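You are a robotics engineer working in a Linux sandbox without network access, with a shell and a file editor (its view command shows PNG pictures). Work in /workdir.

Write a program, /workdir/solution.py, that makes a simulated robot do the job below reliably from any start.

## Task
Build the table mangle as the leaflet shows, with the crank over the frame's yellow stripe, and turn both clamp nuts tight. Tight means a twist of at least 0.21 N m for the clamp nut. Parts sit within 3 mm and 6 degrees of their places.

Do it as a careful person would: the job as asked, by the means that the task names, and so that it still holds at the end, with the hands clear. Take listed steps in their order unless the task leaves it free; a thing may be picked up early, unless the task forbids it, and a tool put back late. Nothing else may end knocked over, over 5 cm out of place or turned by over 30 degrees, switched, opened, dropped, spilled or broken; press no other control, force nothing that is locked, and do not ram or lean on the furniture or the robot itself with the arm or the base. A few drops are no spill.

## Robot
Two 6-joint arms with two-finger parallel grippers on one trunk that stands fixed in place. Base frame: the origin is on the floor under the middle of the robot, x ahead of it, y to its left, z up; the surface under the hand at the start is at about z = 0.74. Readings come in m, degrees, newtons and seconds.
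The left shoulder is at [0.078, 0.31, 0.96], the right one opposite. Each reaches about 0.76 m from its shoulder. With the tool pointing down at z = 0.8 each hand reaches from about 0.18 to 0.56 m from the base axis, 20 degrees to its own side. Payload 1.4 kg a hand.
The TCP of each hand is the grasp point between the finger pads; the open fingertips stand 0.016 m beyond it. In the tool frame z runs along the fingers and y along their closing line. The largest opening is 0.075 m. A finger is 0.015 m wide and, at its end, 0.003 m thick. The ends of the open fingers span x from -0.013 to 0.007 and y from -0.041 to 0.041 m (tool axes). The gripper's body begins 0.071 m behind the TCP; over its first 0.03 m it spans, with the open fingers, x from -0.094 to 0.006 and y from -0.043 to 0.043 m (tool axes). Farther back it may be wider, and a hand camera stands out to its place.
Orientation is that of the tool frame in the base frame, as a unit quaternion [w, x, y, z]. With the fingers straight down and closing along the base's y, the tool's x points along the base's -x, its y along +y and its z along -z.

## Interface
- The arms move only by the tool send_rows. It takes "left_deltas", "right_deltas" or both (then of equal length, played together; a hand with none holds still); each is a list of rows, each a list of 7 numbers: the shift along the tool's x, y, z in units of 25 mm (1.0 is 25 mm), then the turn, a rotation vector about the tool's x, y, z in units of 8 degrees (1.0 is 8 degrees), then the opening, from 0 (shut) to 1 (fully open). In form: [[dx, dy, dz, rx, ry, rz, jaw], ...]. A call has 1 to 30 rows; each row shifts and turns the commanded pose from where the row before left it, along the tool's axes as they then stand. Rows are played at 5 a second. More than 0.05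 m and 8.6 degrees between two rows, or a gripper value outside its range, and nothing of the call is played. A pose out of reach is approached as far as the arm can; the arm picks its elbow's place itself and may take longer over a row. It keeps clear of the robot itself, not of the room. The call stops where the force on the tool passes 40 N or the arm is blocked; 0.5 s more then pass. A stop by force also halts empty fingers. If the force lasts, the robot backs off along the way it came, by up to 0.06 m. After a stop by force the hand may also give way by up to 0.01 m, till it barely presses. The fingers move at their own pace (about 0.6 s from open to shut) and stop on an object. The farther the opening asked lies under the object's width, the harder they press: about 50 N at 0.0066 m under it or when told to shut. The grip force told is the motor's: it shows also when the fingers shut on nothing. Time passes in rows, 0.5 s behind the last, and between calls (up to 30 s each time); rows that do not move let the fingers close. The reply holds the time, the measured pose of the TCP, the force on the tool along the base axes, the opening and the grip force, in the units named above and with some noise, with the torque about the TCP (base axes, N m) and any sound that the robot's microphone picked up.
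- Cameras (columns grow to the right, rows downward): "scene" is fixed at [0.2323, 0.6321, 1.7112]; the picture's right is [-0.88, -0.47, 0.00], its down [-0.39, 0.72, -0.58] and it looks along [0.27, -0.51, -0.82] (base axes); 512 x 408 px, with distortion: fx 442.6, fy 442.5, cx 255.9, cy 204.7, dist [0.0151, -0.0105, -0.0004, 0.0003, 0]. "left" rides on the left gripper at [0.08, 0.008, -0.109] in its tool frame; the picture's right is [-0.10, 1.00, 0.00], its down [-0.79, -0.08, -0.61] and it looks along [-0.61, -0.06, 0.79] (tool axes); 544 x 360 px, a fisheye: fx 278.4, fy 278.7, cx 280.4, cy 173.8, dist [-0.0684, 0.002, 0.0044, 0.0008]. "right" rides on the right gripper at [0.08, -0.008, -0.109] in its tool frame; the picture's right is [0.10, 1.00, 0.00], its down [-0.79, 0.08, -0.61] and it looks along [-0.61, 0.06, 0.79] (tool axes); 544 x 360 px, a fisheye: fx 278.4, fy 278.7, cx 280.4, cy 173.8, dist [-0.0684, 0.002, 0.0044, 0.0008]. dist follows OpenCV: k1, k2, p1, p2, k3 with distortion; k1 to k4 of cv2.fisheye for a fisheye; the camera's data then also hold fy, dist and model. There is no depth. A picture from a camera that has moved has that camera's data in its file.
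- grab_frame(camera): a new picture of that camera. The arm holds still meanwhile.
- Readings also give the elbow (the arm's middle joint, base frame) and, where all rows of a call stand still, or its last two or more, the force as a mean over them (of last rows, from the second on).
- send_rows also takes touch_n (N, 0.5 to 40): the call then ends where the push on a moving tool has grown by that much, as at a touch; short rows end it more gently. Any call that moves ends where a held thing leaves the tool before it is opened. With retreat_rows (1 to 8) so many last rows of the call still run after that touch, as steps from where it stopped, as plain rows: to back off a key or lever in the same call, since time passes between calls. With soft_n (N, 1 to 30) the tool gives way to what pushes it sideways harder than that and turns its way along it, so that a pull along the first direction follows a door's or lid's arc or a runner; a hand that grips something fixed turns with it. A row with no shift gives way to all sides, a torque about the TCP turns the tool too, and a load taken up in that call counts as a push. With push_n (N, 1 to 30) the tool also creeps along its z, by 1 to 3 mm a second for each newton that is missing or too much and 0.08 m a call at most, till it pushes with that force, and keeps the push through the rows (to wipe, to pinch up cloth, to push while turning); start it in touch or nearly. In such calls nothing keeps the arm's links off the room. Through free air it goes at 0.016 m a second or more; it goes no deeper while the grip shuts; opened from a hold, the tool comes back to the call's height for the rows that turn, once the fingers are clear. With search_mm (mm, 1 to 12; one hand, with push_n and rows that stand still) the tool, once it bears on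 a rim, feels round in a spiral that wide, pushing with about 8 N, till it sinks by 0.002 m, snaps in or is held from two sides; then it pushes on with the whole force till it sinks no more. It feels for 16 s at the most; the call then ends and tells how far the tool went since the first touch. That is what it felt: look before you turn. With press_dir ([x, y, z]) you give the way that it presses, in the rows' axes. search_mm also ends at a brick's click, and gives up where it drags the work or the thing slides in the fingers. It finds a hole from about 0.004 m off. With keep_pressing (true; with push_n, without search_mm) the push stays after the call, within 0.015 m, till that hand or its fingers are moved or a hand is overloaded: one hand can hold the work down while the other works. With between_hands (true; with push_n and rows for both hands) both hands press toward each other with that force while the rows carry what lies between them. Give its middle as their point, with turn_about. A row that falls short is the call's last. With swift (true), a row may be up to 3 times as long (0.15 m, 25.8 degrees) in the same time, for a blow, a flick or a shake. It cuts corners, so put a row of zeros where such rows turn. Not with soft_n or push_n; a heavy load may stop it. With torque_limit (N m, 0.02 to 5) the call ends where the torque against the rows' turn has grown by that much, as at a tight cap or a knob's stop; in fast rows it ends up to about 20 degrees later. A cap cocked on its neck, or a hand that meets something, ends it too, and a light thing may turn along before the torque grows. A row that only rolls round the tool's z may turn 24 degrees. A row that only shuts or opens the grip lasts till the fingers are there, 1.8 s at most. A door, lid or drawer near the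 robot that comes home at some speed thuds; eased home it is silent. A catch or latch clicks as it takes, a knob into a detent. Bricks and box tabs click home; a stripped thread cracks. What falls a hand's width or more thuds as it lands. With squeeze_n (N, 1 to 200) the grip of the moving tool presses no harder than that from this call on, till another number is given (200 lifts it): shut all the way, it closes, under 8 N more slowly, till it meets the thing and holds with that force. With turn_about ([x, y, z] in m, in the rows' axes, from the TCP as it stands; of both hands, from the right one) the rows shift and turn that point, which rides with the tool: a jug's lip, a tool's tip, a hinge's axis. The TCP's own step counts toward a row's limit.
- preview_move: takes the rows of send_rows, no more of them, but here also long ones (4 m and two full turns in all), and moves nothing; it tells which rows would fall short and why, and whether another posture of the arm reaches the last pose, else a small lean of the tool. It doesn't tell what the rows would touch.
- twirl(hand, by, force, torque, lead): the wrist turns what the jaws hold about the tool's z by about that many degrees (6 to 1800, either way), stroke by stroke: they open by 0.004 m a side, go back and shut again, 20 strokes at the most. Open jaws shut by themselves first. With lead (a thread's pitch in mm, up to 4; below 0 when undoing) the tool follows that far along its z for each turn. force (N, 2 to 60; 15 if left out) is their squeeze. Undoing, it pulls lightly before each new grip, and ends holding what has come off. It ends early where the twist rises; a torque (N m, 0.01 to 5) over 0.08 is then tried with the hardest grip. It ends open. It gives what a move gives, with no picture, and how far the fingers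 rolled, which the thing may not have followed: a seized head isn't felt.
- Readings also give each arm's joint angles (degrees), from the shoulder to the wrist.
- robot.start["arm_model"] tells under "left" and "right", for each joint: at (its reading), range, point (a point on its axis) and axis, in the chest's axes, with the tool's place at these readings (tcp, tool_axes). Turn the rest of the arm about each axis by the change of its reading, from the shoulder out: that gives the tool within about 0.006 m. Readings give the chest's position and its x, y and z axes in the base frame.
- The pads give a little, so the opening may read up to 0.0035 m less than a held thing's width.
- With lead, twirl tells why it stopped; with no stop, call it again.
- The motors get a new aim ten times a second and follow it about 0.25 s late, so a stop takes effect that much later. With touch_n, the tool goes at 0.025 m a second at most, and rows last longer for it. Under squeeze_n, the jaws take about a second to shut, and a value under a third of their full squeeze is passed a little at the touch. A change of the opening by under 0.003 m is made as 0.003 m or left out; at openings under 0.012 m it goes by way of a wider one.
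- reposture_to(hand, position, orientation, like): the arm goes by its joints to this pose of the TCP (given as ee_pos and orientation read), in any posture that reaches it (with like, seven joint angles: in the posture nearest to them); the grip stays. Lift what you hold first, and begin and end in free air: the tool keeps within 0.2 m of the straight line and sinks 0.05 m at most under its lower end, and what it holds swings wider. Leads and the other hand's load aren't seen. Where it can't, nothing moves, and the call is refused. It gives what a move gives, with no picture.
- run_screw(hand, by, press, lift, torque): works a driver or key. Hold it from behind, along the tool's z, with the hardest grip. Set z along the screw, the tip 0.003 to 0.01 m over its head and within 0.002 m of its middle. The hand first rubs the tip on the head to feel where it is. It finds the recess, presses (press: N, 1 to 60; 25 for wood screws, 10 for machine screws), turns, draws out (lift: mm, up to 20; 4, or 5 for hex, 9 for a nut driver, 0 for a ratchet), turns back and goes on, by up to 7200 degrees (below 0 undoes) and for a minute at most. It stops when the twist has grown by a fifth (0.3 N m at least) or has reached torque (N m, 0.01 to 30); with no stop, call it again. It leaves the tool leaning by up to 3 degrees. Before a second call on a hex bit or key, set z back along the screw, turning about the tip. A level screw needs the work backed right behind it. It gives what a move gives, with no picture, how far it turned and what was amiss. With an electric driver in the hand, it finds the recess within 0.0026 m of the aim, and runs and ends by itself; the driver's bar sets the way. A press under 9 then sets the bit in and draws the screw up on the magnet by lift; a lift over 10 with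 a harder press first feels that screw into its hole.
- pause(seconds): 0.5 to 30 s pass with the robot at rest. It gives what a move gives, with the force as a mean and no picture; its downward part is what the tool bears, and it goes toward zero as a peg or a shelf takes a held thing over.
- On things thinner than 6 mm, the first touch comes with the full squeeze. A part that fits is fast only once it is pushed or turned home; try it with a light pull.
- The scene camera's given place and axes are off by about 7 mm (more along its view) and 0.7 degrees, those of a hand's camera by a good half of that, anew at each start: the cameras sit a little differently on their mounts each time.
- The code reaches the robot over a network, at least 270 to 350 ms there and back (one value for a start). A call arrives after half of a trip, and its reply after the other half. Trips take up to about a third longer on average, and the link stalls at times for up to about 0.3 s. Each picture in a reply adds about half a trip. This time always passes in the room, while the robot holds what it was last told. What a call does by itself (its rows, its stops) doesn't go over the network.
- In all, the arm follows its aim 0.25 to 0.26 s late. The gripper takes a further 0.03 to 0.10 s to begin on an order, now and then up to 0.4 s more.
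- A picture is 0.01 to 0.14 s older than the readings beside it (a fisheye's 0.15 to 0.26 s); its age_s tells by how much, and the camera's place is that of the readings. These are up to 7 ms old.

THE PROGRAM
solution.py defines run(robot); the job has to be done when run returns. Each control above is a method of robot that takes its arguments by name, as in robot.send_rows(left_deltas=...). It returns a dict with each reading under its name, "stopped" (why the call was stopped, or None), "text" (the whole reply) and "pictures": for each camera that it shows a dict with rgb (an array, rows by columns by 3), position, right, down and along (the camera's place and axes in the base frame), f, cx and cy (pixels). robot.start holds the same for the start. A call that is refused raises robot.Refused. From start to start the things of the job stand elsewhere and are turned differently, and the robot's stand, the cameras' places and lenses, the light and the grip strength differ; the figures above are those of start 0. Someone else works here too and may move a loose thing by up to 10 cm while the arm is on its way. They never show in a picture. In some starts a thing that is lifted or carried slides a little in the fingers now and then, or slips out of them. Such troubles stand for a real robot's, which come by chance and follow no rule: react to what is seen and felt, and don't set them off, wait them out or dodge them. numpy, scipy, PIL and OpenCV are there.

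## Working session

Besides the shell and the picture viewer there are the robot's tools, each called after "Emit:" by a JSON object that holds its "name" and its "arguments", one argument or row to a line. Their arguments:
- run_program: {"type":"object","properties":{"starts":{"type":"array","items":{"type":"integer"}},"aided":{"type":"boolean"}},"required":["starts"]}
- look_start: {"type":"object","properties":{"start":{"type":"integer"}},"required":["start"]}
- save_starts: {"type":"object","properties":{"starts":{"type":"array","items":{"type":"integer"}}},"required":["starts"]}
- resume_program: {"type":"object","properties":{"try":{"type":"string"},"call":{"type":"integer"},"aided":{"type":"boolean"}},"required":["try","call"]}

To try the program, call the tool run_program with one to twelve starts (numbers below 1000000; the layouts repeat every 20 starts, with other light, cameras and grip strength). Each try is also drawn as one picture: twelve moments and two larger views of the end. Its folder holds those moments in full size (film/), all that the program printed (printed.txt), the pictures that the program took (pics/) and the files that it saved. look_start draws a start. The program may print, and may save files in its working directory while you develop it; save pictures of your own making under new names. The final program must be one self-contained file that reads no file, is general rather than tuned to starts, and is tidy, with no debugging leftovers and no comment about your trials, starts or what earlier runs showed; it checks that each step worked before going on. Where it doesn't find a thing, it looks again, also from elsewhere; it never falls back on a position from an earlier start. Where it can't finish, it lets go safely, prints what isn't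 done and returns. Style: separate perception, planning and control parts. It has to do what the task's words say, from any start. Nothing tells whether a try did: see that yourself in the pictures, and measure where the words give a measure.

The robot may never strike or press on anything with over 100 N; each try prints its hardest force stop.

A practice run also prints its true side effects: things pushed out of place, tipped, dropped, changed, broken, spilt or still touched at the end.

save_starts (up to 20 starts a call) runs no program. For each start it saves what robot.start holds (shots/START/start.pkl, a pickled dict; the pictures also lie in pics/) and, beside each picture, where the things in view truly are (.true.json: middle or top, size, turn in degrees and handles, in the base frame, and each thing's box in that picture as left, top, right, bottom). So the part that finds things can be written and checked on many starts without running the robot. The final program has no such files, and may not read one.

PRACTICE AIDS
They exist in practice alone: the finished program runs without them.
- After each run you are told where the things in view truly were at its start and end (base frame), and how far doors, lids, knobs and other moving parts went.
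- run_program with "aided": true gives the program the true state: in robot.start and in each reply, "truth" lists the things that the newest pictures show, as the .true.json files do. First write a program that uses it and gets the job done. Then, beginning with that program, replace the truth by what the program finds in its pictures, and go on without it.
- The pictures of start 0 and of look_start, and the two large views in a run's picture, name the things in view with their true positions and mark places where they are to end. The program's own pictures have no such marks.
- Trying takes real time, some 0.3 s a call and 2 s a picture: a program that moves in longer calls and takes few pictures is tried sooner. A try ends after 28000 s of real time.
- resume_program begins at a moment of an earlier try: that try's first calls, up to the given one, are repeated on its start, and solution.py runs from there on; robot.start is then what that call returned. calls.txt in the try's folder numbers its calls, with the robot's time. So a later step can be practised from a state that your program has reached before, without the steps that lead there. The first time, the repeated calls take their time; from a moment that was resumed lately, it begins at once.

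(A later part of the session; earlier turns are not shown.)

```bash
cd /workdir && cat src/d_shapes.py src/a_geometry.py
```

```text
BOTH = (1, -1)
QUARTERS = tuple(itertools.product(BOTH, BOTH))


@functools.lru_cache(64)
def hand_shape(side, opening):
    """The gripper with its camera, in the tool's frame, at an opening in millimetres."""
    cuts = [(14.3, (5.7, -5.8), (0.3, 3.2)), (-7.4, (3.3, -22), (0.2, 8.5)),
            (-50, (6.2, -68), (4.6, 22.9)), (-70, (6.2, -94), (4.6, 25))]
    half, mirror, solids = opening / 2, SIDES[side], []
    for sign in BOTH:
        rings = [[(x, sign * (half + y), z) for x in xs for y in ys] for z, xs, ys in cuts]
        solids += [Solid(a + b, paint) for a, b, paint in zip(rings, rings[1:], ("finger", "finger", "bulk"))]
    camera = np.array(list(itertools.product((-11, 11), (-11, 11), (-20, 4)))) @ ry(-37.5).T
    solids += [box((-20, 6.2), (mirror * (half - 34.8), mirror * (half + 5)), (-72, -65.1), "finger"),
               box((-90, 0), (-47, 47), (-98, -71), "bulk"),
               rod(2, (-200, -98), 33, "bulk", (-44, 0), sides=8)]
    strut = box((-20, 80), (3 * mirror, 13 * mirror), (-120, -110), "bulk")
    return Shape(solids), Shape([Solid(camera + (80, 8 * mirror, -109), "bulk"), strut])


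UPPER_ARM_SHAPE = Shape([box((-20, 60), (-40, 40), (0, 300), "bulk")], spacing=8)
FOREARM_SHAPE = Shape([box((-20, 300), (-38, 38), (240, 360), "bulk")], spacing=8)
TRUNK_SHAPE = Shape([box((-100, 166), (-500, 500), (600, 860), "bulk"),
                     *(box((0, 118), (side * 242, side * 358), (860, 1010), "bulk") for side in BOTH)], spacing=8)
UNSEEN = Shape([box((380, 800), (-700, 700), (740, 932), "bulk")], spacing=20)


def frame_shape():
    """The origin is on the table under the middle of the frame, and x points to the stripe."""
    solids = [box((-133.8, 133.8), (-74.2, 74.2), (4.6, 11.6), "green"),
              box((119.3, 133.6), (-68.7, 68.7), (11.6, 11.8), "yellow")]
    for end in BOTH:
        cheek = (end * 103.2, end * 116.7)
        solids += [box(cheek, (-29.6, 29.6), (11.6, 68), "green"),
                   rod(2, (167.8, 192), 2.8, "steel", (end * 110, end * 22), sides=12),
                   box((-98.8, 98.8), (end * 27.4, end * 30.4), (11.6, 17.3), "green"),
                   box((end * 96.5, end * 98.8), (-27.4, 27.4), (11.6, 17.3), "green")]
        for side in BOTH:
            post = [(12.9, 68), (29.6, 68), (29.6, 167.8), (14.5, 167.8), (12.9, 161)]
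            wing = [(29.6, 45.8), (77.2, 77.4), (77.2, 81.6), (29.6, 81.6)]
            solids += [plate(cheek, [(side * y, z) for y, z in outline], "green") for outline in (post, wing)]
            solids.append(rod(2, (81.6, 93.5), 2.3, "steel", (end * 110, side * 56.5), sides=12))
    return Shape(solids)


def roller_shape(paint, *extras):
    solids = [rod(0, (-93.6, 93.6), 20.1, paint, sides=24), *extras]
    for end in BOTH:
        solids += [rod(0, (end * 93.6, end * 102.2), (14.5, 12.6), "steel"),
                   rod(0, (end * 102.2, end * 119.8), 11.7, "brass")]
    return Shape(solids)


def block_shape():
    """The flanges lie on either side in y."""
    body = [(x * end, y, z) for end in BOTH for y in (-7.5, 7.5) for x, z in ((11.7, 0), (12.5, 1.8), (12.5, 17))]
    solids = [Solid(body, "white"), rod(2, (17, 25.3, 27), (3.3, 3.3, 2), "white", sides=12)]
    flange = [(12.8, 3.6), (12.8, 17), (7.5, 17), (7.5, 7), (9.3, 3.6)]
    return Shape(solids + [plate((-17.2, 17.2), [(side * y, z) for y, z in flange], "white") for side in BOTH])


SHORT_STYLES = ((15, 0, 0), (30, 0, 0), (0, 0, 0), (45, 0, 0), (-15, 0, 0))
LONG_STYLES = ((0, 3, 0), (10, 0, 0), (8, 18, 0), (20, 0, 0), (15, 32, 0), (30, 0, 0), (45, 0, 0), (45, -20, 0))


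class Kind:
    """A sort of thing and how it is handled. The fingers close along its y.

    spin: the axis about which its turn doesn't matter; reversible: it may go in end for end;
    seats: where it belongs in the frame (mm); entry: the height at which it would catch;
    ends: how far from its middle it has to fit; width, tip: its width between the fingers and the
    height of their tips; styles: the tool's tilts and shifts along x and z, the best first;
    level: the height of its origin over what it lies on; perches: how high that may be, give or take;
    paint, mark: its main paint, and the one that tells best whether and which way it is there.
    """

    def __init__(self, name, shape, spin=None, reversible=True, seats=(), seat_turn=0, entry=0, ends=0,
                 width=0, tip=0, styles=SHORT_STYLES, squeeze=30, weight=0.0, level=0, perches=((0, 0.3),),
                 paint=None, mark=None):
        self.name, self.shape, self.spin, self.reversible = name, shape, spin, reversible
        self.seats = [pose(rz(seat_turn), np.array(seat) * MM) for seat in seats]
        self.entry, self.ends, self.width, self.tip = entry * MM, ends * MM, width * MM, tip * MM
        self.styles, self.squeeze, self.weight = styles, squeeze, weight
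        self.level = level * MM
        self.paint = PAINT.get(paint, shape.paints[0])
        self.mark = PAINT.get(mark, self.paint)
        self.small = shape.radius < 0.04
        self.perches = ((0, 0.3), (8, 4)) if self.small else perches


FRAME = Kind("frame", frame_shape(), reversible=False, perches=((0, 0.03),), mark="yellow")
PAN = Kind("drip pan",
           Shape([Solid([(a * x, b * y, z) for a, b in QUARTERS for x, y, z in ((92, 24.3, 0), (94, 26.3, 19.6))], "tin"),
                  box((-94.2, 94.2), (-26.5, 26.5), (19.7, 20), "zinc")]),
           seats=[(0, 0, 12)], entry=17.5, ends=94, width=52, tip=9,
           styles=((0, -15, 0), (6, -8, 0), (-8, -11, 0), (15, 0, 0), (30, 0, 0), (45, 0, 0), (45, -30, 0)),
           squeeze=20, weight=1.0, paint="zinc")
CRANK_ROLLER = Kind("crank roller",
                    roller_shape("cream", rod(0, (119.8, 132.7), 4.3, "steel", sides=12),
                                 box((132.7, 139), (-7, 7), (-55, 5), "steel"),
                                 rod(0, (139, 182.5), 8.8, "handle", (0, -50.4), sides=12)),
                    spin=0, reversible=False, seats=[(0, 0, 80)], entry=180, ends=110, width=40, tip=-12,
                    styles=LONG_STYLES, squeeze=50, weight=3.0, level=20, perches=((4, 3),), mark="handle")
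PRESSURE_ROLLER = Kind("pressure roller", roller_shape("grey"), spin=0, seats=[(0, 0, 120)], entry=180,
                       ends=110, width=40, tip=-12, styles=LONG_STYLES, squeeze=50, weight=3.0, level=20, perches=((4, 3),))
BLOCK = Kind("bearing block", block_shape(), seats=[(110, 0, 132), (-110, 0, 132)], seat_turn=90,
             entry=168, ends=15, width=26, tip=9)
SPRING = Kind("rubber spring", Shape([rod(2, (0, 17), 9, "red"), hole(4.5, 17)]), spin=2,
              seats=[(110, 0, 150), (-110, 0, 150)], entry=159, width=18, tip=6, squeeze=8)
BOARD = Kind("feed board",
             Shape([box((-122, 122), (-22, 22), (0.2, 8.8), "pine"), *(hole(3.8, 8.8, (end * 110, 0)) for end in BOTH)]),
             seats=[(0, 56.5, 82), (0, -56.5, 82)], entry=93.5, ends=110, width=44, tip=2,
             styles=[(tilt, slide, depth) for depth in (-4, 0)
                     for tilt, slide in ((20, 0), (10, 0), (30, 0), (30, -20), (45, 0), (0, 0), (45, -30))],
             squeeze=45, weight=0.5, perches=((14, 0.7), (4, 5)), mark="hole")
BAR = Kind("top bar",
           Shape([box((-125, 125), (-30, 30), (0, 7), "green"), box((-60, 60), (-6.8, 6.8), (7, 27.5), "green"),
                  *(hole(3.1, 7, (end * 110, end * 22)) for end in BOTH)]),
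           seats=[(0, 0, 168)], entry=192, ends=110, width=14, tip=11,
           styles=LONG_STYLES, squeeze=50, weight=2.0, perches=((10, 6),))
NUT = Kind("clamp nut",
           Shape([rod(2, (0, 0.8, 14.1, 14.9), (13.1, 13.9, 13.9, 13.1), "black", sides=24),
                  rod(2, (14.8, 15), 4.8, "brass"), hole(2.9, 15)]),
           spin=2, seats=[(110, 22, 181.5), (-110, -22, 181.5)], entry=192, width=28.5, tip=3.5)
NUT_HOME, NUT_PITCH = 175 * MM, 1 * MM
ROLLER_REST = Kind("roller rest",
                   Shape([box((-82, 82), (-63, 63), (0, 6), "brown"),
                          *(box((a * 60, a * 76), (b * y, b * (y + 6)), (6, 28), "brown")
                            for a, b in QUARTERS for y in (8, 56))]))
RACK = Kind("ribbed board",
            Shape([box((-90, 90), (-115, 115), (0, 6), "brown"),
                   *(box((end * 66, end * 74), (-115, 115), (6, 14), "brown") for end in BOTH)]))
STEPS = (PAN, CRANK_ROLLER, PRESSURE_ROLLER, BLOCK, SPRING, BOARD, BAR, NUT)


"""Builds the table mangle: drip pan, rollers, blocks, springs, boards, top bar and nuts.

Lengths are in metres and poses are 4 x 4 matrices; the shapes of the parts are in millimetres.
"""
import collections
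import contextlib
import functools
import itertools
import math

import cv2
import numpy as np
from scipy.ndimage import gaussian_filter1d
from scipy.sparse.csgraph import dijkstra
from scipy.spatial import ConvexHull
from scipy.spatial.transform import Rotation

MM = 0.001
UP = np.array([0.0, 0.0, 1.0])


# ======================================================================================
# Geometry
# ======================================================================================

def rot(vector):
    return cv2.Rodrigues(np.asarray(vector, float))[0]


def rotvec(R):
    sine = np.array([R[2, 1] - R[1, 2], R[0, 2] - R[2, 0], R[1, 0] - R[0, 1]]) / 2
    size, cosine = math.sqrt(sine @ sine), (np.trace(R) - 1) / 2
    if cosine < -0.99:
        return Rotation.from_matrix(R).as_rotvec()
    return sine * math.atan2(size, cosine) / max(size, 1e-12)


def rx(degrees):
    return rot([np.radians(degrees), 0, 0])


def ry(degrees):
    return rot([0, np.radians(degrees), 0])


def rz(degrees):
    return rot([0, 0, np.radians(degrees)])


def pose(R=None, p=(0, 0, 0)):
    T = np.eye(4)
    if R is not None:
        T[:3, :3] = R
    T[:3, 3] = p
    return T


def shift(x=0.0, y=0.0, z=0.0):
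    return pose(None, (x, y, z))


def inv(T):
    return pose(T[:3, :3].T, -T[:3, :3].T @ T[:3, 3])


def apply(T, points):
    return np.asarray(points) @ T[:3, :3].T + T[:3, 3]


def screw(x):
    """The pose after a small steady motion with velocity x[:3] and turn x[3:]."""
    half = rot(x[3:] / 2)
    return pose(half @ half, half @ x[:3])


def unscrew(T):
    turn = rotvec(T[:3, :3])
    return np.r_[rot(-turn / 2) @ T[:3, 3], turn]


def adjoint(T):
    """Takes such motions from the frame T to the frame that T is given in."""
    A = np.zeros((6, 6))
    A[:3, :3] = A[3:, 3:] = T[:3, :3]
    A[:3, 3:] = np.cross(T[:3, 3], T[:3, :3].T).T
    return A


def spread(millimetres, degrees):
    """The covariance of a pose, from one or three deviations each of place and turn."""
    return np.diag(np.r_[np.ones(3) * millimetres * MM, np.ones(3) * np.radians(degrees)] ** 2)


def blend(A, B, share):
    turn = rotvec(A[:3, :3].T @ B[:3, :3])
    return pose(A[:3, :3] @ rot(turn * share), A[:3, 3] + share * (B[:3, 3] - A[:3, 3]))


def gap(A, B):
    """Distance and angle (degrees) between two poses."""
    turn = rotvec(A[:3, :3].T @ B[:3, :3])
    return np.linalg.norm(A[:3, 3] - B[:3, 3]), np.degrees(np.linalg.norm(turn))


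def heading(T):
    return np.degrees(np.arctan2(T[1, 0], T[0, 0]))


def wrap(degrees, period=360.0):
    return (degrees + period / 2) % period - period / 2


def unit(v):
    return v / np.maximum(np.linalg.norm(v, axis=-1, keepdims=True), 1e-12)
```

```bash
cd /workdir && cat src/z_dev.py && cat rp.py && cat ex.sh && cat k5.py && cat k4.py && cat p2.py
```

```text
# ====== DEV HOOKS ======
import pickle, time, traceback, os, sys
np.set_printoptions(precision=1, suppress=True, linewidth=200)
KINDS = {k.name: k for k in (*STEPS, FRAME, ROLLER_REST, RACK)}; KINDS['mangle frame'] = FRAME; KINDS['mangle top bar'] = BAR
G = globals()

def from_truth(t):
    k = KINDS.get(t['name']); c = np.array(t['centre'], float); R = rz(t['yaw'])
    if k is None: return None, None
    if k in (RACK, ROLLER_REST): return k, pose(R @ rz(90), [*c[:2], .74])
    if k is CRANK_ROLLER: R = R @ rx(-t['tilt']); return k, pose(R, c - R @ [.0325, 0, -.0196])
    if k is PRESSURE_ROLLER: return k, pose(R, c)
    if k is BLOCK: R = R @ rz(90)
    return k, pose(R, c - [0, 0, (k.shape.high[2]) / 2])

def fake_ground(F):
    X, Y = np.mgrid[:Ground.CELLS[0], :Ground.CELLS[1]] * Ground.CELL + Ground.CORNER[:, None, None]; x, y = F[:2, 3]
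    tall = (X > x + .17) & (abs(Y - y) < .23)
    return Ground((X > x - .27) & (abs(Y - y) < .62) & (X < x + .3) & ~tall, tall)

class Tap:
    def __init__(s, robot):
        s.robot, s.start, s.Refused, s.n = robot, robot.start, robot.Refused, 0
        s.out = open('log.pkl', 'wb') if CFG.get('log', 1) else None
        s.truth = robot.start.get('truth'); s.time = robot.start.get('time', 0); s.dump(('start', {}, robot.start))
    def dump(s, x):
        if s.out: pickle.dump(x, s.out); s.out.flush()
    def __getattr__(s, name):
        def call(**kw):
            rep = getattr(s.robot, name)(**kw); s.n += 1
            s.dump((name, kw, rep if name == 'grab_frame' else {k: v for k, v in rep.items() if k != 'pictures'}))
            s.time = rep.get('time', s.time)
            if rep.get('truth'): s.truth = rep['truth']
            if rep.get('stopped'): say('STOPPED' if 'torque_limit' not in kw else 'stopped', rep['stopped'])
            if name != 'grab_frame':
                extra = [l for l in rep['text'].split('\n') if not l.startswith(('left_', 'right_', 'time', 'chest', 'truth')) and 'joints allow' not in l and l.strip()]
                if extra: say('TEXT', ' | '.join(extra)[:300])
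            return rep
        return call

TAP = None
DEVLOG = open('dev.txt', 'w')
def say(*a):
    print(f'[{TAP.n} {TAP.time:.0f}s]', *a, flush=True, file=DEVLOG)
    if a[0] in ('SETBACK', 'STOPPED', 'end, cpu', 'NOTE'): print(f'[{TAP.n} {TAP.time:.0f}s]', *[str(x)[:90] for x in a], flush=True)

class Saver(pickle.Pickler):
    def persistent_id(s, o):
        if isinstance(o, Tap): return 'TAP'
        if isinstance(o, Kind): return 'K' + o.name
        if isinstance(o, type) and G.get(o.__name__) is o and o.__module__ == Job.__module__: return 'C' + o.__name__
class Loader(pickle.Unpickler):
    def persistent_load(s, k): return TAP if k == 'TAP' else KINDS[k[1:]] if k[0] == 'K' else G[k[1:]]

def checkpoint(job, why):
    job.drive.reply = {k: v for k, v in job.drive.reply.items() if k != 'pictures'}
    if CFG.get('log', 1):
        with open(f'ck{TAP.n}.pkl', 'wb') as f: Saver(f).dump(job)
    say('=====', why)

def hook(cls, name):
    def deco(fn):
        orig = getattr(cls, name)
        setattr(cls, name, lambda *a, **k: fn(orig, *a, **k))
    return deco

def nm(x): return x.kind.name if isinstance(x, Thing) else x.side if isinstance(x, Rig) else x.name if isinstance(x, Kind) else f'{x.rig.side} {holds(x.site.kind).__len__() and x.site.kind.styles[x.hold // (1 if x.site.kind.reversible else 2)]} cost {x.cost:.1f}' if isinstance(x, Transfer) else ''
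def mm(x): return np.asarray(x) * ([1e3] * 3 + [57.3] * 3)[:len(x)]

def overlay(pic, shape, T, others, path):
    p = pic.project(apply(T, shape.corners)); lo = np.clip(p.min(0) - 25, 0, pic.size - 40).astype(int); hi = np.clip(p.max(0) + 25, lo + 40, pic.size).astype(int)
    s = float(np.clip(640 / (hi - lo).max(), 1, 5))
    im = (255 * (pic.rgb[lo[1]:hi[1], lo[0]:hi[0]] / 255) ** .8).astype('u1'); im = cv2.resize(im, None, fx=s, fy=s, interpolation=cv2.INTER_CUBIC)
    o = Outline(pic, shape, T, others, every=3)
    for q, c in zip(o.pixels - lo, o.crease): cv2.circle(im, tuple(np.round(((q + .5) * s - .5) * 16).astype(int).tolist()), 13, (0, 255, 255) if c else (255, 0, 255), -1, cv2.LINE_AA, 4)
    cv2.imwrite(path, im[..., ::-1], [cv2.IMWRITE_JPEG_QUALITY, 92])

LASTFIT = []
@hook(Fit, '__init__')
def _(orig, self, *a, **k):
    orig(self, *a, **k); LASTFIT.append(self)

QUIET = [False]
@hook(Sight, 'spot')
def _(orig, self, picture, thing, *a, **k):
    LASTFIT.clear(); ok = orig(self, picture, thing, *a, **k)
    if QUIET[0] or (thing is self.frame and (LASTFIT[0].count < 50 or ok and len(LASTFIT) == 1 and LASTFIT[0].surprise < 3 and not CFG.get('verbose'))): return ok
    txt = ' / '.join(f'sc {f.score:.2f} n {f.count:.0f} su {f.surprise:.1f}' + (f' mo {mm(f.motion)}' if f.surprise > 3 or f is not LASTFIT[0] and f.score > LASTFIT[0].score + .05 else '') for f in LASTFIT)
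    err = ''
    if TAP.truth and thing.kind is not CRANK_ROLLER:
        c = apply(thing.pose(), thing.kind.shape.middle); d = [c - t['centre'] for t in TAP.truth if KINDS.get(t['name']) is thing.kind]
        e = [apply(self.frame.pose(), [0, 0, .096]) - t['centre'] for t in TAP.truth if KINDS.get(t['name']) is FRAME]
        if thing is self.frame: d = e
        if d: err = f'err {mm(min(d, key=np.linalg.norm))}' + (f' fr {mm(e[0])}' if e else '')
    say('  spot', picture.rig.side[0], thing.kind.name, bool(ok), txt, err)
    if CFG.get('log', 1): overlay(picture, thing.kind.shape, thing.seen_from(picture.rig.camera)[0], self.others(picture, thing), f'o{TAP.n:03d}_{thing.kind.name.split()[-1]}.jpg')
    return ok

def traced(name, ck=False):
    @hook(Job, name)
    def _(orig, self, *a, **k):
        what = ' '.join([name, *filter(None, map(nm, a))])
        checkpoint(self, what) if ck else say(what)
        return orig(self, *a, **k)
for name in ('place_frame', 'fit_part', 'pull', 'carry', 'tighten'):
    if hasattr(Job, name): traced(name, True)
for name in ('survey', 'close_ups', 'check_frame', 'put_aside', 'take', 'set_down', 'insert', 'lay_in', 'look_around', 'let_go', 'haul', 'turn_to'): traced(name)

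@hook(Job, 'offset_from_seat')
def _(orig, self, part):
    r = orig(self, part); T = inv(self.frame.pose()) @ part.pose()
    say('  offset', mm(r), 'ends', *mm(apply(T, ends_of(part.kind)) - apply(seated(part.kind, T, part.seat), ends_of(part.kind)))[:2] if 0 else (apply(T, ends_of(part.kind)) - apply(seated(part.kind, T, part.seat), ends_of(part.kind))) * 1e3)
    return r

RUBS=[]
@hook(Job, 'rub')
def _(orig, self, arm, top, radii, settle=False):
    orig(self, arm, top, radii, settle); p = apply(arm.held.T, ends_of(arm.held.kind))
    m = (apply(arm.hand.pose(), p) - apply(top, p)) * 1e3
    say('  home' if settle else '  rub', *(m[:1] if arm.held.kind.small else m))

@hook(Job, 'rest_on')
def _(orig, self, arm, top):
    orig(self, arm, top); p = apply(arm.held.T, ends_of(arm.held.kind)); m = (apply(arm.hand.pose(), p) - apply(top, p)) * 1e3
    say('  rest', *(m[:1] if arm.held.kind.small else m))

def true_in_frame(kind):
    f = [t for t in TAP.truth or [] if KINDS.get(t['name']) is FRAME]
    return f and [(mm(apply(inv(from_truth(f[0])[1]), t['centre'])), round(wrap(t['yaw'] - f[0]['yaw'], 180)), t['tilt']) for t in TAP.truth if KINDS.get(t['name']) is kind and np.linalg.norm(np.subtract(t['centre'], f[0]['centre'])) < .17]

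@hook(Job, 'lean_on')
def _(orig, self, arm, H, force):
    r = orig(self, arm, H, force); say('  lean', mm(apply(inv(self.frame.pose()), apply(arm.held.pose(), [0, 0, .01]))), true_in_frame(PAN)); return r

@hook(Job, 'fit_part')
def _(orig, self, part):
    orig(self, part); say('DONE', part.kind.name, *(true_in_frame(part.kind) or []))

@hook(Job, 'slide_down')
def _(orig, self, arm, H):
    r = orig(self, arm, H); p = apply(arm.held.T, ends_of(arm.held.kind))
    if not r: say('  slide_down', r, *(apply(arm.hand.pose(), p) - apply(H, p)) * 1e3)
    return r

@hook(Drive, 'twist')
def _(orig, self, arm):
    r = orig(self, arm); say('  twist', r, 'yaw %.1f' % heading(arm.hand.pose() @ pose(DOWN)), 'gap %.1f' % (arm.opening * 1e3)); return r

@hook(Job, 'see_nut')
def _(orig, self, arm, nut):
    orig(self, arm, nut); say('  nut', nut.T[:3, 3] * 1e3, [(t['centre'][2], t['yaw']) for t in TAP.truth or [] if t['name'] == 'clamp nut'])

@hook(Drive, 'set_jaws')
def _(orig, self, openings, **k):
    orig(self, openings, **k)
    if abs(next(iter(openings.values())) - NUT.width - PLAY_TO_TAKE) > 1e-6: say('  jaws', *[f'{a.side} {a.opening * 1e3:.1f} F {self.reply[a.side + "_grip_force"]}' for a in openings])

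@hook(Drive, 'align')
def _(orig, self, arm, H, points, *a, **k):
    n = TAP.n; r = orig(self, arm, H, points, *a, **k)
    if TAP.n > n: say('  align', TAP.n - n, 'calls, miss', *(apply(arm.hand.pose(), points) - apply(H, points)) * 1e3)
    return r

@hook(Setback, '__init__')
def _(orig, self, *a): orig(self, *a); say('SETBACK', *a)

def truth_list():
    seen = {}
    for t in TRUTHS: seen[t['name'], tuple(np.round(t['centre'], 2))] = t
    L = []
    for t in seen.values():
        k, T = from_truth(t)
        if k and not any(k is k2 and gap(T, T2)[0] < .015 for k2, T2, _ in L): L.append((k, T, t))
    return L

def stock_error(th, L):
    c = [(T, t) for k, T, t in L if k is th.kind]
    if th.lost or not c: return 'LOST' if th.lost else '?'
    T, t = min(c, key=lambda c: gap(c[0], th.pose())[0]); P = th.pose()
    d = apply(P, th.kind.shape.middle) - t['centre'] if th.kind is not CRANK_ROLLER else P[:3, 3] - T[:3, 3]
    a = 0 if th.kind.spin == 2 else wrap(heading(P) - heading(T), 180 if th.kind.reversible else 360)
    return f'{np.linalg.norm(d[:2]) * 1e3:.0f},{d[2] * 1e3:.0f}' + (f',{a:.0f}°' if abs(a) > 2.5 else '') + (f' roll {gap(T, P)[1]:.0f}' if th.kind is CRANK_ROLLER and gap(T, P)[1] > 8 else '') + (' BAD' if np.linalg.norm(d) > .007 or abs(a) > 8 else '')

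TRIALS = []
@hook(Sight, 'try_out')
def _(orig, self, thing, *a):
    r = orig(self, thing, *a); TRIALS.append((r + .3 * self.dbg, thing.T)); return r

@hook(Sight, 'find')
def _(orig, self, thing, views):
    TRIALS.clear(); ret = orig(self, thing, views)
    rivals = [r for r, T in TRIALS[:-1] if thing.lost or gap(T, thing.T)[0] > .01 or not thing.kind.reversible and gap(T, thing.T)[1] > 60]
    thing.note = f'{0 if thing.lost else max(t[0] for t in TRIALS[:-1] or TRIALS):.2f}/' + ','.join(f'{r:.2f}' for r in sorted(rivals)[::-1][:len(thing.kind.seats) or 1])
    if CFG.get('list') == thing.kind.name: print([(round(r, 2), *np.round(T[:3, 3] * 1e3).tolist(), round(heading(T))) for r, T in TRIALS])
    thing.note += '?' * len(ret); return ret

@hook(Sight, 'take_stock')
def _(orig, self, pictures):
    QUIET[0] = True; lost = [t for t in self.things if t.lost]; ret = orig(self, pictures); QUIET[0] = False
    L = truth_list()
    self.report = [f'{t.kind.name.split()[0][:5]} {getattr(t, "note", "")} {stock_error(t, L)}' for t in lost]
    say('stock', ' | '.join(self.report))
    if any('BAD' in r or 'LOST' in r for r in self.report): say('NOTE', *[r for r in self.report if 'BAD' in r or 'LOST' in r])
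    return ret

@hook(Job, 'overview')
def _(orig, self):
    TRUTHS.clear(); return orig(self)

Sight.parts_of = lambda s, k: [t for t in s.things if t.kind is k]
TRUTHS = []
@hook(Sight, 'look')
def _(orig, self, *a, **k):
    p = orig(self, *a, **k)
    if k.get('fingers'): TRUTHS.extend(TAP.truth or [])
    return p

FINAL_RUN = run
def run(robot):
    global TAP
    TAP = Tap(robot); TRUTHS.extend(TAP.truth or [])
    try:
        if CFG.get('ck'):
            job = Loader(open(CFG['ck'], 'rb')).load(); TAP.n = int(CFG['ck'].split('ck')[-1][:-4]); job.drive.reply = robot.start
        else:
            job = Job(TAP)
        exec(CFG['do'], G, dict(job=job, robot=TAP))
        job.stand_clear()
        say('NOTE', 'fitted', sum(t.parent is job.frame for t in job.sight.things), 'tight', sum(t.tight for t in job.sight.things))
    except Exception:
        print("\n".join(f"{f.name}:{f.lineno} {f.line[:90]}" for f in traceback.extract_tb(sys.exc_info()[2])[2:] if f.name not in ("_", "<lambda>"))[-700:], repr(sys.exc_info()[1])[:300])
    say('end, cpu', round(time.process_time()))
from lg import *
import os
CFG=dict(log=0); _cwd=os.getcwd(); os.chdir('/tmp'); exec(open('/workdir/src/z_dev.py').read()); os.chdir(_cwd)
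class End(Exception): pass
class Fake:
    Refused=End
    def __init__(s,L,i): s.L,s.i,s.start=L,i,L[i][2]
    def __getattr__(s,name):
        def call(**kw):
            s.i+=1
            if s.i>=len(s.L) or s.L[s.i][0]!=name or s.i>s.stop: raise End
            return s.L[s.i][2]
        return call
def ckpt(run,n):
    return Loader(open(sorted(glob.glob(f'/workdir/runs/{run}*'))[0]+f'/ck{n}.pkl','rb')).load()
def replay(run,n,do,stop=10**9,first=0,L=None):
    """first: call number at which the run's log begins"""
    global TAP
    L=L or load(run); fake=Fake(L,n-first); fake.stop=stop-first
    TAP=Tap(fake); TAP.n=n; job=ckpt(run,n)
    try: do(job)
    except End: pass
    return job
#!/bin/bash
# ex.sh rundir "start pattern" nlines [occurrence] [width]
grep -v "TEXT\|spot . frame True" runs/$1/dev.txt | awk -v p="$2" -v k=${4:-1} '$0~p{c++} c>=k' | sed -E 's/^\[([0-9]+) [0-9]+s\]/\1/; s/ +/ /g; s/\[ /[/g; s/ fr \[.*//; s/ \/ sc [^e]*err/ \/.. err/' | cut -c1-${5:-120} | head -$3
exec(open('o1.py').read().split("if __name__")[0])
out={}
for f in sorted(glob.glob('sv/03*.pkl')):
    name=f[3:-4]; QUIET[0]=True; job,pics,L=survey(name); s=job.sight; TL=truth_list()
    for th in s.things:
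        k=s.parts_of(th.kind).index(th); c=[T for kk,T,_ in TL if kk is th.kind]
        th.put(None,c[k],lying(th.kind,c[k],1,.5)); th.lost=False
    for p in pics: s.place(p)
    views=[View(p) for p in pics]; s.cover_known(views)
    def ft(v,px):
        t=v.picture.sample(v.picture.tone,px); return np.dstack([woodenness(t),woodenness(t,v.hue,(.2,.33*v.hue[1])),v.picture.sample(v.contrast,px),t,v.picture.sample(v.picture.rgb,px)])
    out[name]=(from_above(views,0,ft).astype('f2'),s.frame.T)
pickle.dump(out,open('/tmp/maps.pkl','wb'))
exec(open('o1.py').read().split("if __name__")[0])
ims=[]
for name in sys.argv[1:]:
    QUIET[0]=True; job,pics,L=survey(name); s=job.sight; TL=truth_list()
    for th in s.things:
        k=s.parts_of(th.kind).index(th); c=[T for kk,T,_ in TL if kk is th.kind]
        th.put(None,c[k],lying(th.kind,c[k],1,.5)); th.lost=False
    for p in pics: s.place(p)
    s.chart([View(p) for p in pics]); g=s.ground
    ims.append(np.dstack([Ground.footprint([t.body for t in s.things])*255,(g.tall_distance==0)*255,g.table*120]).astype('u1')[::-1,::-1])
montage(ims,4,'v/a.png',.5,labels=sys.argv[1:])
from off import *
import sys
class R: pass
class Off(Job):
    def __init__(s,st):
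        r=R(); r.start=pickle.load(open(f'shots/{st}/start.pkl','rb')); super().__init__(r); s.log=[]
        for k,T in (from_truth(t) for t in truth(st)):
            if k: t=s.sight.add(k,T,np.zeros((6,6))); s.sight.frame=t if k is FRAME else s.sight.frame
        s.sight.ground=fake_ground(s.frame.T)
        def move(arm,qs,settle=False): arm.joints.q=qs[-1]; arm.opening=arm.jaw; s.rows+=len(qs)
        s.drive.move=move; s.rows=0
    def take(s,part,t):
        arm,H=t.rig,t.take; arm.hold=t.hold; part.tried.append(0)
        s.withdraw(s.other(arm)); arm.jaw=part.kind.width+PLAY_TO_TAKE; s.travel(arm,shift(z=HOVER)@H); part.put(arm.hand,inv(H)@part.pose(),0); arm.held=part; arm.jaw=arm.opening=part.kind.width
        s.log.append(arm.side[0]+':'+part.kind.name.split()[-1 if 'roller' not in part.kind.name else 0][:4]+f'{np.degrees(np.arccos(min(1,-H[2,2]))):.0f}')
    def set_down(s,arm,t):
        s.travel(arm,shift(z=HOVER)@t.leave); p=arm.held; p.put(None,t.leave@p.T,0); arm.held=None; s.log[-1]+='>T'
    def insert(s,arm,t):
        s.travel(arm,shift(z=t.site.rise)@t.leave); p=arm.held; p.put(s.frame,seated(p.kind,inv(s.frame.T)@t.leave@p.T,p.seat),0); arm.held=None; s.log[-1]+=f'({t.cost:.0f})'
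    lay_in=insert
    def tighten(s,nut): nut.tight=True
    def pull(s,p):
        for arm in s.arms: s.withdraw(arm)
        for arm,G in p.grips.items(): arm.jaw=WING_PLAY; s.travel(arm,shift(z=HOVER)@s.frame.pose()@G)
        s.frame.T=p.poses[-1]
        for arm,G in p.grips.items(): arm.joints.q=arm.aim(shift(z=HOVER)@s.frame.pose()@G)
        s.log.append(f'PULL{len(p.grips)}{s.frame.T[:2,3]}{heading(s.frame.T):.0f}')
for st in (map(int,sys.argv[1:]) if __name__=="__main__" else ()):
    j=Off(st); t0=time.time()
    try:
        while j.next_step(): pass
        res='ok'
    except Setback as e: res='FAIL '+str(e)
    print(st,res,f'{time.time()-t0:.0f}s',j.rows,' '.join(j.log),flush=True)
```

```bash
cd /workdir && cat src/e_vision.py && cat src/b_kinematics.py
```

```text
# ======================================================================================
# Perception: pictures, and fitting shapes to their edges
# ======================================================================================

TONE_AXES = np.array([[0.22, 0.22, 0.22], [1.3, -1.3, 0.0], [0.5, 0.5, -1.0]], "f4")


def tones(rgb):
    """Log brightness and two log colour ratios, so that shade hardly counts."""
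    return np.log(np.asarray(rgb, "f4") + 14) @ TONE_AXES.T


PAINT_TONES = tones(list(PAINTS.values()))


class Picture:
    """A picture, its lens, and the pose T of its camera as far as that is known."""

    def __init__(self, data):
        self.rgb = np.asarray(data["rgb"], "f4")
        self.focus = np.array([data["f"], data.get("fy", data["f"])])
        self.centre = np.array([data["cx"], data["cy"]])
        self.dist = np.asarray(data.get("dist", np.zeros(5)), float)
        self.fisheye = data.get("model") == "fisheye"
        axes = np.c_[data["right"], data["down"], data["along"]]
        self.T = pose(Rotation.from_matrix(axes).as_matrix(), data["position"])
        self.size = np.array(self.rgb.shape[1::-1])
        self.tone = tones(cv2.GaussianBlur(self.rgb, (0, 0), 0.7))
        self.own = []
        self.slope_maps = {}

    def project(self, X):
        """Pixels of points given in the camera's frame."""
        k = self.dist
        if self.fisheye:
            r = np.maximum(np.hypot(X[..., 0], X[..., 1]), 1e-9)
            t = np.minimum(np.arctan2(r, X[..., 2]), 1.6)
            s = t * t
            flat = X[..., :2] * (t * (1 + s * (k[0] + s * (k[1] + s * (k[2] + s * k[3])))) / r)[..., None]
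        else:
            flat = X[..., :2] / np.maximum(X[..., 2:], 1e-3)
            x, y = flat[..., 0], flat[..., 1]
            s = np.minimum(x * x + y * y, 1.5)
            lean = np.stack([2 * k[2] * x * y + k[3] * (s + 2 * x * x),
                             k[2] * (s + 2 * y * y) + 2 * k[3] * x * y], -1)
            flat = flat * (1 + s * (k[0] + s * (k[1] + s * k[4])))[..., None] + lean
        return flat * self.focus + self.centre

    def rays(self, pixels):
        """Unit rays through pixels, in the camera's frame."""
        flat = (np.asarray(pixels, float) - self.centre) / self.focus
        guess = flat
        for _ in range(4):
            if self.fisheye:
                t = np.linalg.norm(guess, axis=-1, keepdims=True)
                ray = np.concatenate([guess * np.sinc(t / np.pi), np.cos(t)], -1)
            else:
                ray = unit(np.concatenate([guess, np.ones_like(guess[..., :1])], -1))
            guess = guess + flat - (self.project(ray) - self.centre) / self.focus
        return ray

    def inside(self, pixels, margin=3):
        within = np.all((pixels > margin) & (pixels < self.size - 1 - margin), -1)
        if self.fisheye:
            within &= np.linalg.norm(pixels - self.centre, axis=-1) < 0.96 * self.focus[0] - margin
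        return within

    def slopes(self, blur):
        """Slopes of tone along the rows and the columns, scaled so that blur doesn't lessen them."""
        if blur not in self.slope_maps:
            soft = cv2.GaussianBlur(self.tone, (0, 0), blur)
            self.slope_maps[blur] = [cv2.Sobel(soft, -1, dx, 1 - dx) * blur / 10 for dx in (1, 0)]
        return self.slope_maps[blur]

    @staticmethod
    def sample(image, pixels):
        return cv2.remap(image, pixels.astype("f4"), None, cv2.INTER_LINEAR,
                         borderMode=cv2.BORDER_REPLICATE)


def cast(things, rays):
    """Inverse depth, paint and normal that rays meet among things (shape, pose in the camera)."""
    nearness = np.zeros(len(rays))
    paint, normal = np.full(len(rays), PAINT["table"]), np.zeros((len(rays), 3))
    for shape, T in things:
        middle = apply(T, shape.middle)
        reach = np.sqrt(max(middle @ middle - shape.radius ** 2, 0))
        near = np.flatnonzero(rays @ middle > (reach if reach else -1))
        if len(near):
            w, p, n = shape.cast(inv(T)[:3, 3], rays[near] @ T[:3, :3])
            closer = w > nearness[near]
            at = near[closer]
            nearness[at], paint[at], normal[at] = w[closer], p[closer], n[closer] @ T[:3, :3].T
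    return nearness, paint, normal


class Outline:
    """The points on a shape's edges that a picture should show, and what lies on either side."""

    def __init__(self, picture, shape, T, others, every=3.0):
        X = apply(T, shape.points)
        facing = [np.sum((n @ T[:3, :3].T) * X, 1) < 0 for n in (shape.left, shape.right)]
        shows = np.where(shape.rounded, facing[0] ^ facing[1], facing[0] | facing[1])
        index = np.flatnonzero(shows & shape.sharp)
        pixels = picture.project(X[index])
        step = picture.project(X[index] + shape.steps[index] @ T[:3, :3].T) - pixels
        length = np.linalg.norm(step, axis=1)
        run = np.floor(np.cumsum(np.minimum(length, every)) / every)
        keep = (np.diff(run, prepend=-1) > 0) & picture.inside(pixels)
        index, pixels = index[keep], pixels[keep]
        across = unit(step[keep])[:, ::-1] * [1, -1]
        depth = np.linalg.norm(X[index], axis=1)
        rays = np.vstack([unit(X[index]), picture.rays(np.vstack([pixels - across, pixels + across]))])
        near, paint, normal = (np.split(a, 3) for a in cast([(shape, T), *others], rays))
        same = paint[1] == paint[2]
        flush = same & (np.sum(normal[1] * normal[2], 1) > 0.9)
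        dark = (paint[1] >= PAINT["finger"]) & (paint[2] >= PAINT["finger"])
        keep = (near[0] * (depth - 0.6 * MM) < 1) & ~flush & ~dark
        for other in (o for o in others if any(o is own for own in picture.own)):
            for side in (-4, 4):
                keep &= cast([other], picture.rays(pixels + side * across))[0] * depth < 1
        self.points, self.pixels = shape.points[index[keep]], pixels[keep]
        self.across, self.crease = across[keep], same[keep]
        self.scale = picture.focus[0] * MM / depth[keep]
        self.outward = np.clip((near[1] - near[2]) * depth * 40, -1, 1)[keep]
        self.paints = np.c_[paint[1], paint[2]][keep]
        self.change = PAINT_TONES[self.paints[:, 1]] - PAINT_TONES[self.paints[:, 0]]
        self.weight = np.where(self.crease, 0.3, 1.0)

    def __len__(self):
        return len(self.points)

    def strength(self, slope):
        """How much (0 to 1) slopes of tone, an array per point, look like the expected edges."""
        size = np.linalg.norm(self.change, axis=1)
        agreed = np.maximum(np.einsum("nkc,nc->nk", slope, unit(self.change)), 0)
        plain = np.linalg.norm(slope, axis=2)
        trust = np.clip(size / 0.25, 0, 0.85)[:, None]
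        value = trust * agreed + (1 - trust) * plain
        return value ** 2 / (value ** 2 + (0.015 + 0.05 * np.minimum(size, 0.8))[:, None] ** 2), value

    def measure(self, picture, reach):
        """Offsets (px) and strengths of the likely edges across each point."""
        offsets = np.arange(-reach - 1, reach + 1.01, 0.5)
        line = self.pixels[:, None] + offsets[:, None] * self.across[:, None]
        side = self.across[:, None, ::-1] * [1, -1]
        colour = sum(picture.sample(picture.rgb, line + k * side) for k in (-1.2, 0, 1.2)) / 3
        slope = gaussian_filter1d(colour, 1.3, axis=1, order=1, mode="nearest") * 2
        level = gaussian_filter1d(colour, 5.0, axis=1, mode="nearest") + 14
        strength, value = self.strength((slope / level) @ TONE_AXES.T)
        # Blur mixes light, not grey values, so an edge lies a little toward its bright side.
        value *= level.mean(2) * (gaussian_filter1d(colour.mean(2), 1.3, axis=1, mode="nearest") + 14) ** 0.6
        before, here, after = value[:, :-2], value[:, 1:-1], value[:, 2:]
        peak = (here > before) & (here >= after) & picture.inside(line[:, 1:-1], 1)
        fine = 0.25 * (before - after) / np.minimum(before - 2 * here + after, -1e-9)
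        rank = np.argsort(-np.where(peak, strength[:, 1:-1], -1), axis=1)[:, :5]
        self.offsets = np.take_along_axis(offsets[1:-1] + np.clip(fine, -0.25, 0.25), rank, 1)
        self.found = np.take_along_axis(strength[:, 1:-1] * peak, rank, 1)

    def match(self, picture, T, slack):
        """Misses (px) and weights of the best edge at each point, with the shape at T."""
        moved = np.sum((picture.project(apply(T, self.points)) - self.pixels) * self.across, 1)
        miss = self.offsets - moved[:, None]
        fit = self.found / (1 + (miss / np.hypot(slack, 0.25 * self.scale)[:, None]) ** 2) ** 2
        best = fit.argmax(1)[:, None]
        return np.take_along_axis(miss, best, 1)[:, 0], np.take_along_axis(fit, best, 1)[:, 0]

    def flow(self, picture, T):
        """How each point's pixel moves with a small motion of the shape: n x 2 x 6."""
        X = apply(T, self.points)
        by_shift = np.stack([picture.project(X + 1e-5 * axis) - picture.project(X)
                             for axis in T[:3, :3].T], -1) / 1e-5
        return np.concatenate([by_shift, np.cross(self.points[:, None], by_shift)], -1)

    def rate(self, picture, T, motions, blur):
        """How well the picture bears out each of many small motions of the shape."""
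        turned = Rotation.from_rotvec(motions[:, 3:]).as_matrix()
        shifted = Rotation.from_rotvec(motions[:, 3:] / 2).apply(motions[:, :3])
        X = apply(T, np.tensordot(self.points, turned, (1, 2)) + shifted).astype("f4")
        pixels = picture.project(X)
        slope = sum(picture.sample(image, pixels) * self.across[:, k, None, None].astype("f4")
                    for k, image in enumerate(picture.slopes(blur)))
        strength = np.where(picture.inside(pixels), self.strength(slope)[0], 0.15)
        return self.weight @ strength / self.weight.sum()


def rough_fit(picture, shape, T, cov, others):
    """Searches the poses that the covariance allows, from coarse to fine."""
    root = np.linalg.cholesky(cov + 1e-12 * np.eye(6))
    random = np.random.default_rng(0)
    outline = Outline(picture, shape, T, others, every=max(2.5, min(12, 12 * shape.radius / T[2, 3])))
    if len(outline) < 8:
        return np.zeros(6)
    flow = outline.flow(picture, T) @ root
    sizes, axes = np.linalg.eigh(np.einsum("nai,naj->ij", flow, flow) / len(flow))
    sizes = np.sqrt(np.maximum(sizes, 1e-9))
    best, width = np.zeros((1, 6)), 1.3 * sizes
    while width.max() > 1.5:
        blur = next((b for b in (1.2, 2.5) if np.prod(np.maximum(2 * width / b, 1)) < 1500), 5.0)
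        count = int(np.clip(6 * np.prod(np.maximum(2 * width / blur, 1)), 100, 2000))
        tries = best[random.integers(len(best), size=count)]
        tries = np.vstack([best, tries + random.normal(size=(count, 6)) * width / sizes * (width > 0.7)])
        rating = outline.rate(picture, T, tries @ (root @ axes).T, blur) - 0.004 * np.sum(tries ** 2, 1)
        best = tries[np.argsort(-rating)[:6]]
        width = np.minimum(width, min(width.max() / 2, 1.2 * blur))
    return root @ axes @ best[0]


class Fit:
    """A shape fitted to a picture: its pose T in the camera, the share `score` of its edges that
    are borne out, and the curvature and slope of their likelihood over small motions."""

    def __init__(self, picture, shape, T, cov, others):
        stiffness = np.linalg.inv(cov + 1e-12 * np.eye(6))
        self.motion = rough_fit(picture, shape, T, cov, others)
        self.score = self.count = self.surprise = 0
        for reach, slack in ((6, 2.5), (4, 1.4), (3, 0.9)):
            self.T = T @ screw(self.motion)
            outline = Outline(picture, shape, self.T, others, every=2.5)
            if len(outline) < 10:
                self.score = 0
                return
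            outline.measure(picture, reach)
            J = np.einsum("na,nai->ni", outline.across, outline.flow(picture, self.T))
            for _ in range(4):
                miss, weight = outline.match(picture, self.T, slack)
                self.score = weight @ outline.weight / outline.weight.sum()
                self.weigh(np.c_[J, outline.outward, outline.outward * outline.scale], miss,
                           weight * outline.weight / (0.25 + 0.25 * outline.scale ** 2))
                self.motion += np.linalg.solve(self.curvature + stiffness, self.slope - stiffness @ self.motion)
                before, self.T = self.T, T @ screw(self.motion)
        self.T, self.outline, self.count = before, outline, outline.weight.sum()
        self.surprise = np.sqrt(self.motion @ stiffness @ self.motion)

    def weigh(self, J, miss, weight):
        """Sums up the edges; the outline may be a little swollen or shrunk, in pixels and in truth."""
        H, g = J.T @ (J * weight[:, None]), J.T @ (weight * miss)
        share = H[:6, 6:] @ np.linalg.inv(H[6:, 6:] + np.eye(2) / 0.2 ** 2)
        self.curvature, self.slope = H[:6, :6] - share @ H[6:, :6], g[:6] - share @ g[6:]


# ======================================================================================
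# Kinematics of the arms (joint angles in degrees)
# ======================================================================================

SIDES = {"left": 1, "right": -1}
TABLE = 0.74
DOWN = np.diag([-1.0, 1.0, -1.0])
JOINT_AXES = np.array([[0, 0, 1], [0, 1, 0], [0, 1, 0], [0, 1, 0], [1, 0, 0], [0, 0, 1]], float)
JOINT_POINTS = np.array([[0, 0, 0], [0.02, 0, 0], [0.02, 0, 0.264], [0.265, 0, 0.324],
                         [0.265, 0, 0.25], [0.265, 0, 0.2147]])
JOINT_REST = np.array([0, 0, 90, 90, 0, 0.0])
JOINT_LOW = np.array([-120, -88, 0, -88, -88, -118.0])
JOINT_HIGH = np.array([120, 118, 175, 88, 88, 118.0])
TOOL_AT_REST = pose(DOWN, (0.221, 0, 0.0837))
WRIST_IN_TOOL = np.array([-0.044, 0, -0.1663])
UPPER_ARM, FOREARM, FOREARM_BEND = 0.264, math.hypot(0.245, 0.06), math.atan2(0.06, 0.245)


def arm_base(side):
    return np.array([0.06, 0.3 * SIDES[side], 0.96])


def tool_axes(yaw, tilt=0.0, roll=0.0):
    """Fingers down with the camera behind them, then tilted forward and turned."""
    return rz(yaw) @ ry(-tilt) @ rx(roll) @ DOWN


def links(side, q):
    """How each of the six links is displaced from the posture of rest."""
    T, chain = pose(None, arm_base(side)), []
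    for axis, point, angle in zip(JOINT_AXES, JOINT_POINTS, np.radians(q - JOINT_REST)):
        R = rot(axis * angle)
        T = T @ pose(R, point - R @ point)
        chain.append(T)
    return np.array(chain)


def forward(side, q):
    return links(side, q)[-1] @ TOOL_AT_REST


def joint_twists(side, q, about=(0, 0, 0)):
    """Columns: the velocity of a point and the turn that each joint gives, per radian."""
    chain = links(side, q)
    axes = np.einsum("jab,jb->ja", chain[:, :3, :3], JOINT_AXES)
    points = np.einsum("jab,jb->ja", chain[:, :3, :3], JOINT_POINTS) + chain[:, :3, 3]
    return np.c_[np.cross(axes, np.asarray(about) - points), axes].T


def inverse(side, T):
    """Joint angles for a pose of the tool, or None if it is too far away."""
    x, y, z = T[:3, 3] + T[:3, :3] @ WRIST_IN_TOOL - arm_base(side)
    swing = math.degrees(math.atan2(y, x))
    R = rz(-swing) @ T[:3, :3]
    sway = math.degrees(math.asin(min(1.0, max(-1.0, R[1, 2]))))
    pitch = math.atan2(-R[0, 2], -R[2, 2])
    rest = (ry(math.degrees(pitch)) @ rx(sway)).T @ R @ DOWN
    out, up = math.hypot(x, y) - 0.02 + 0.074 * math.sin(pitch), z + 0.074 * math.cos(pitch)
    cosine = (out ** 2 + up ** 2 - UPPER_ARM ** 2 - FOREARM ** 2) / (2 * UPPER_ARM * FOREARM)
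    if abs(cosine) > 1:
        return None
    bend = math.acos(cosine)
    shoulder = math.atan2(out, up) - math.atan2(FOREARM * math.sin(bend), UPPER_ARM + FOREARM * cosine)
    elbow = bend + FOREARM_BEND
    return np.array([swing, *np.degrees([shoulder, elbow, math.pi + pitch - shoulder - elbow]),
                     sway, heading(rest)])


def joint_room(q):
    """Degrees left to the nearest end of a joint's range, or millimetres to the end of the reach."""
    if q is None:
        return -math.inf
    slack = (UPPER_ARM + FOREARM) / MM * (1 - math.cos((math.radians(q[2]) - FOREARM_BEND) / 2))
    return min(np.min(q - JOINT_LOW), np.min(JOINT_HIGH - q), slack)
```

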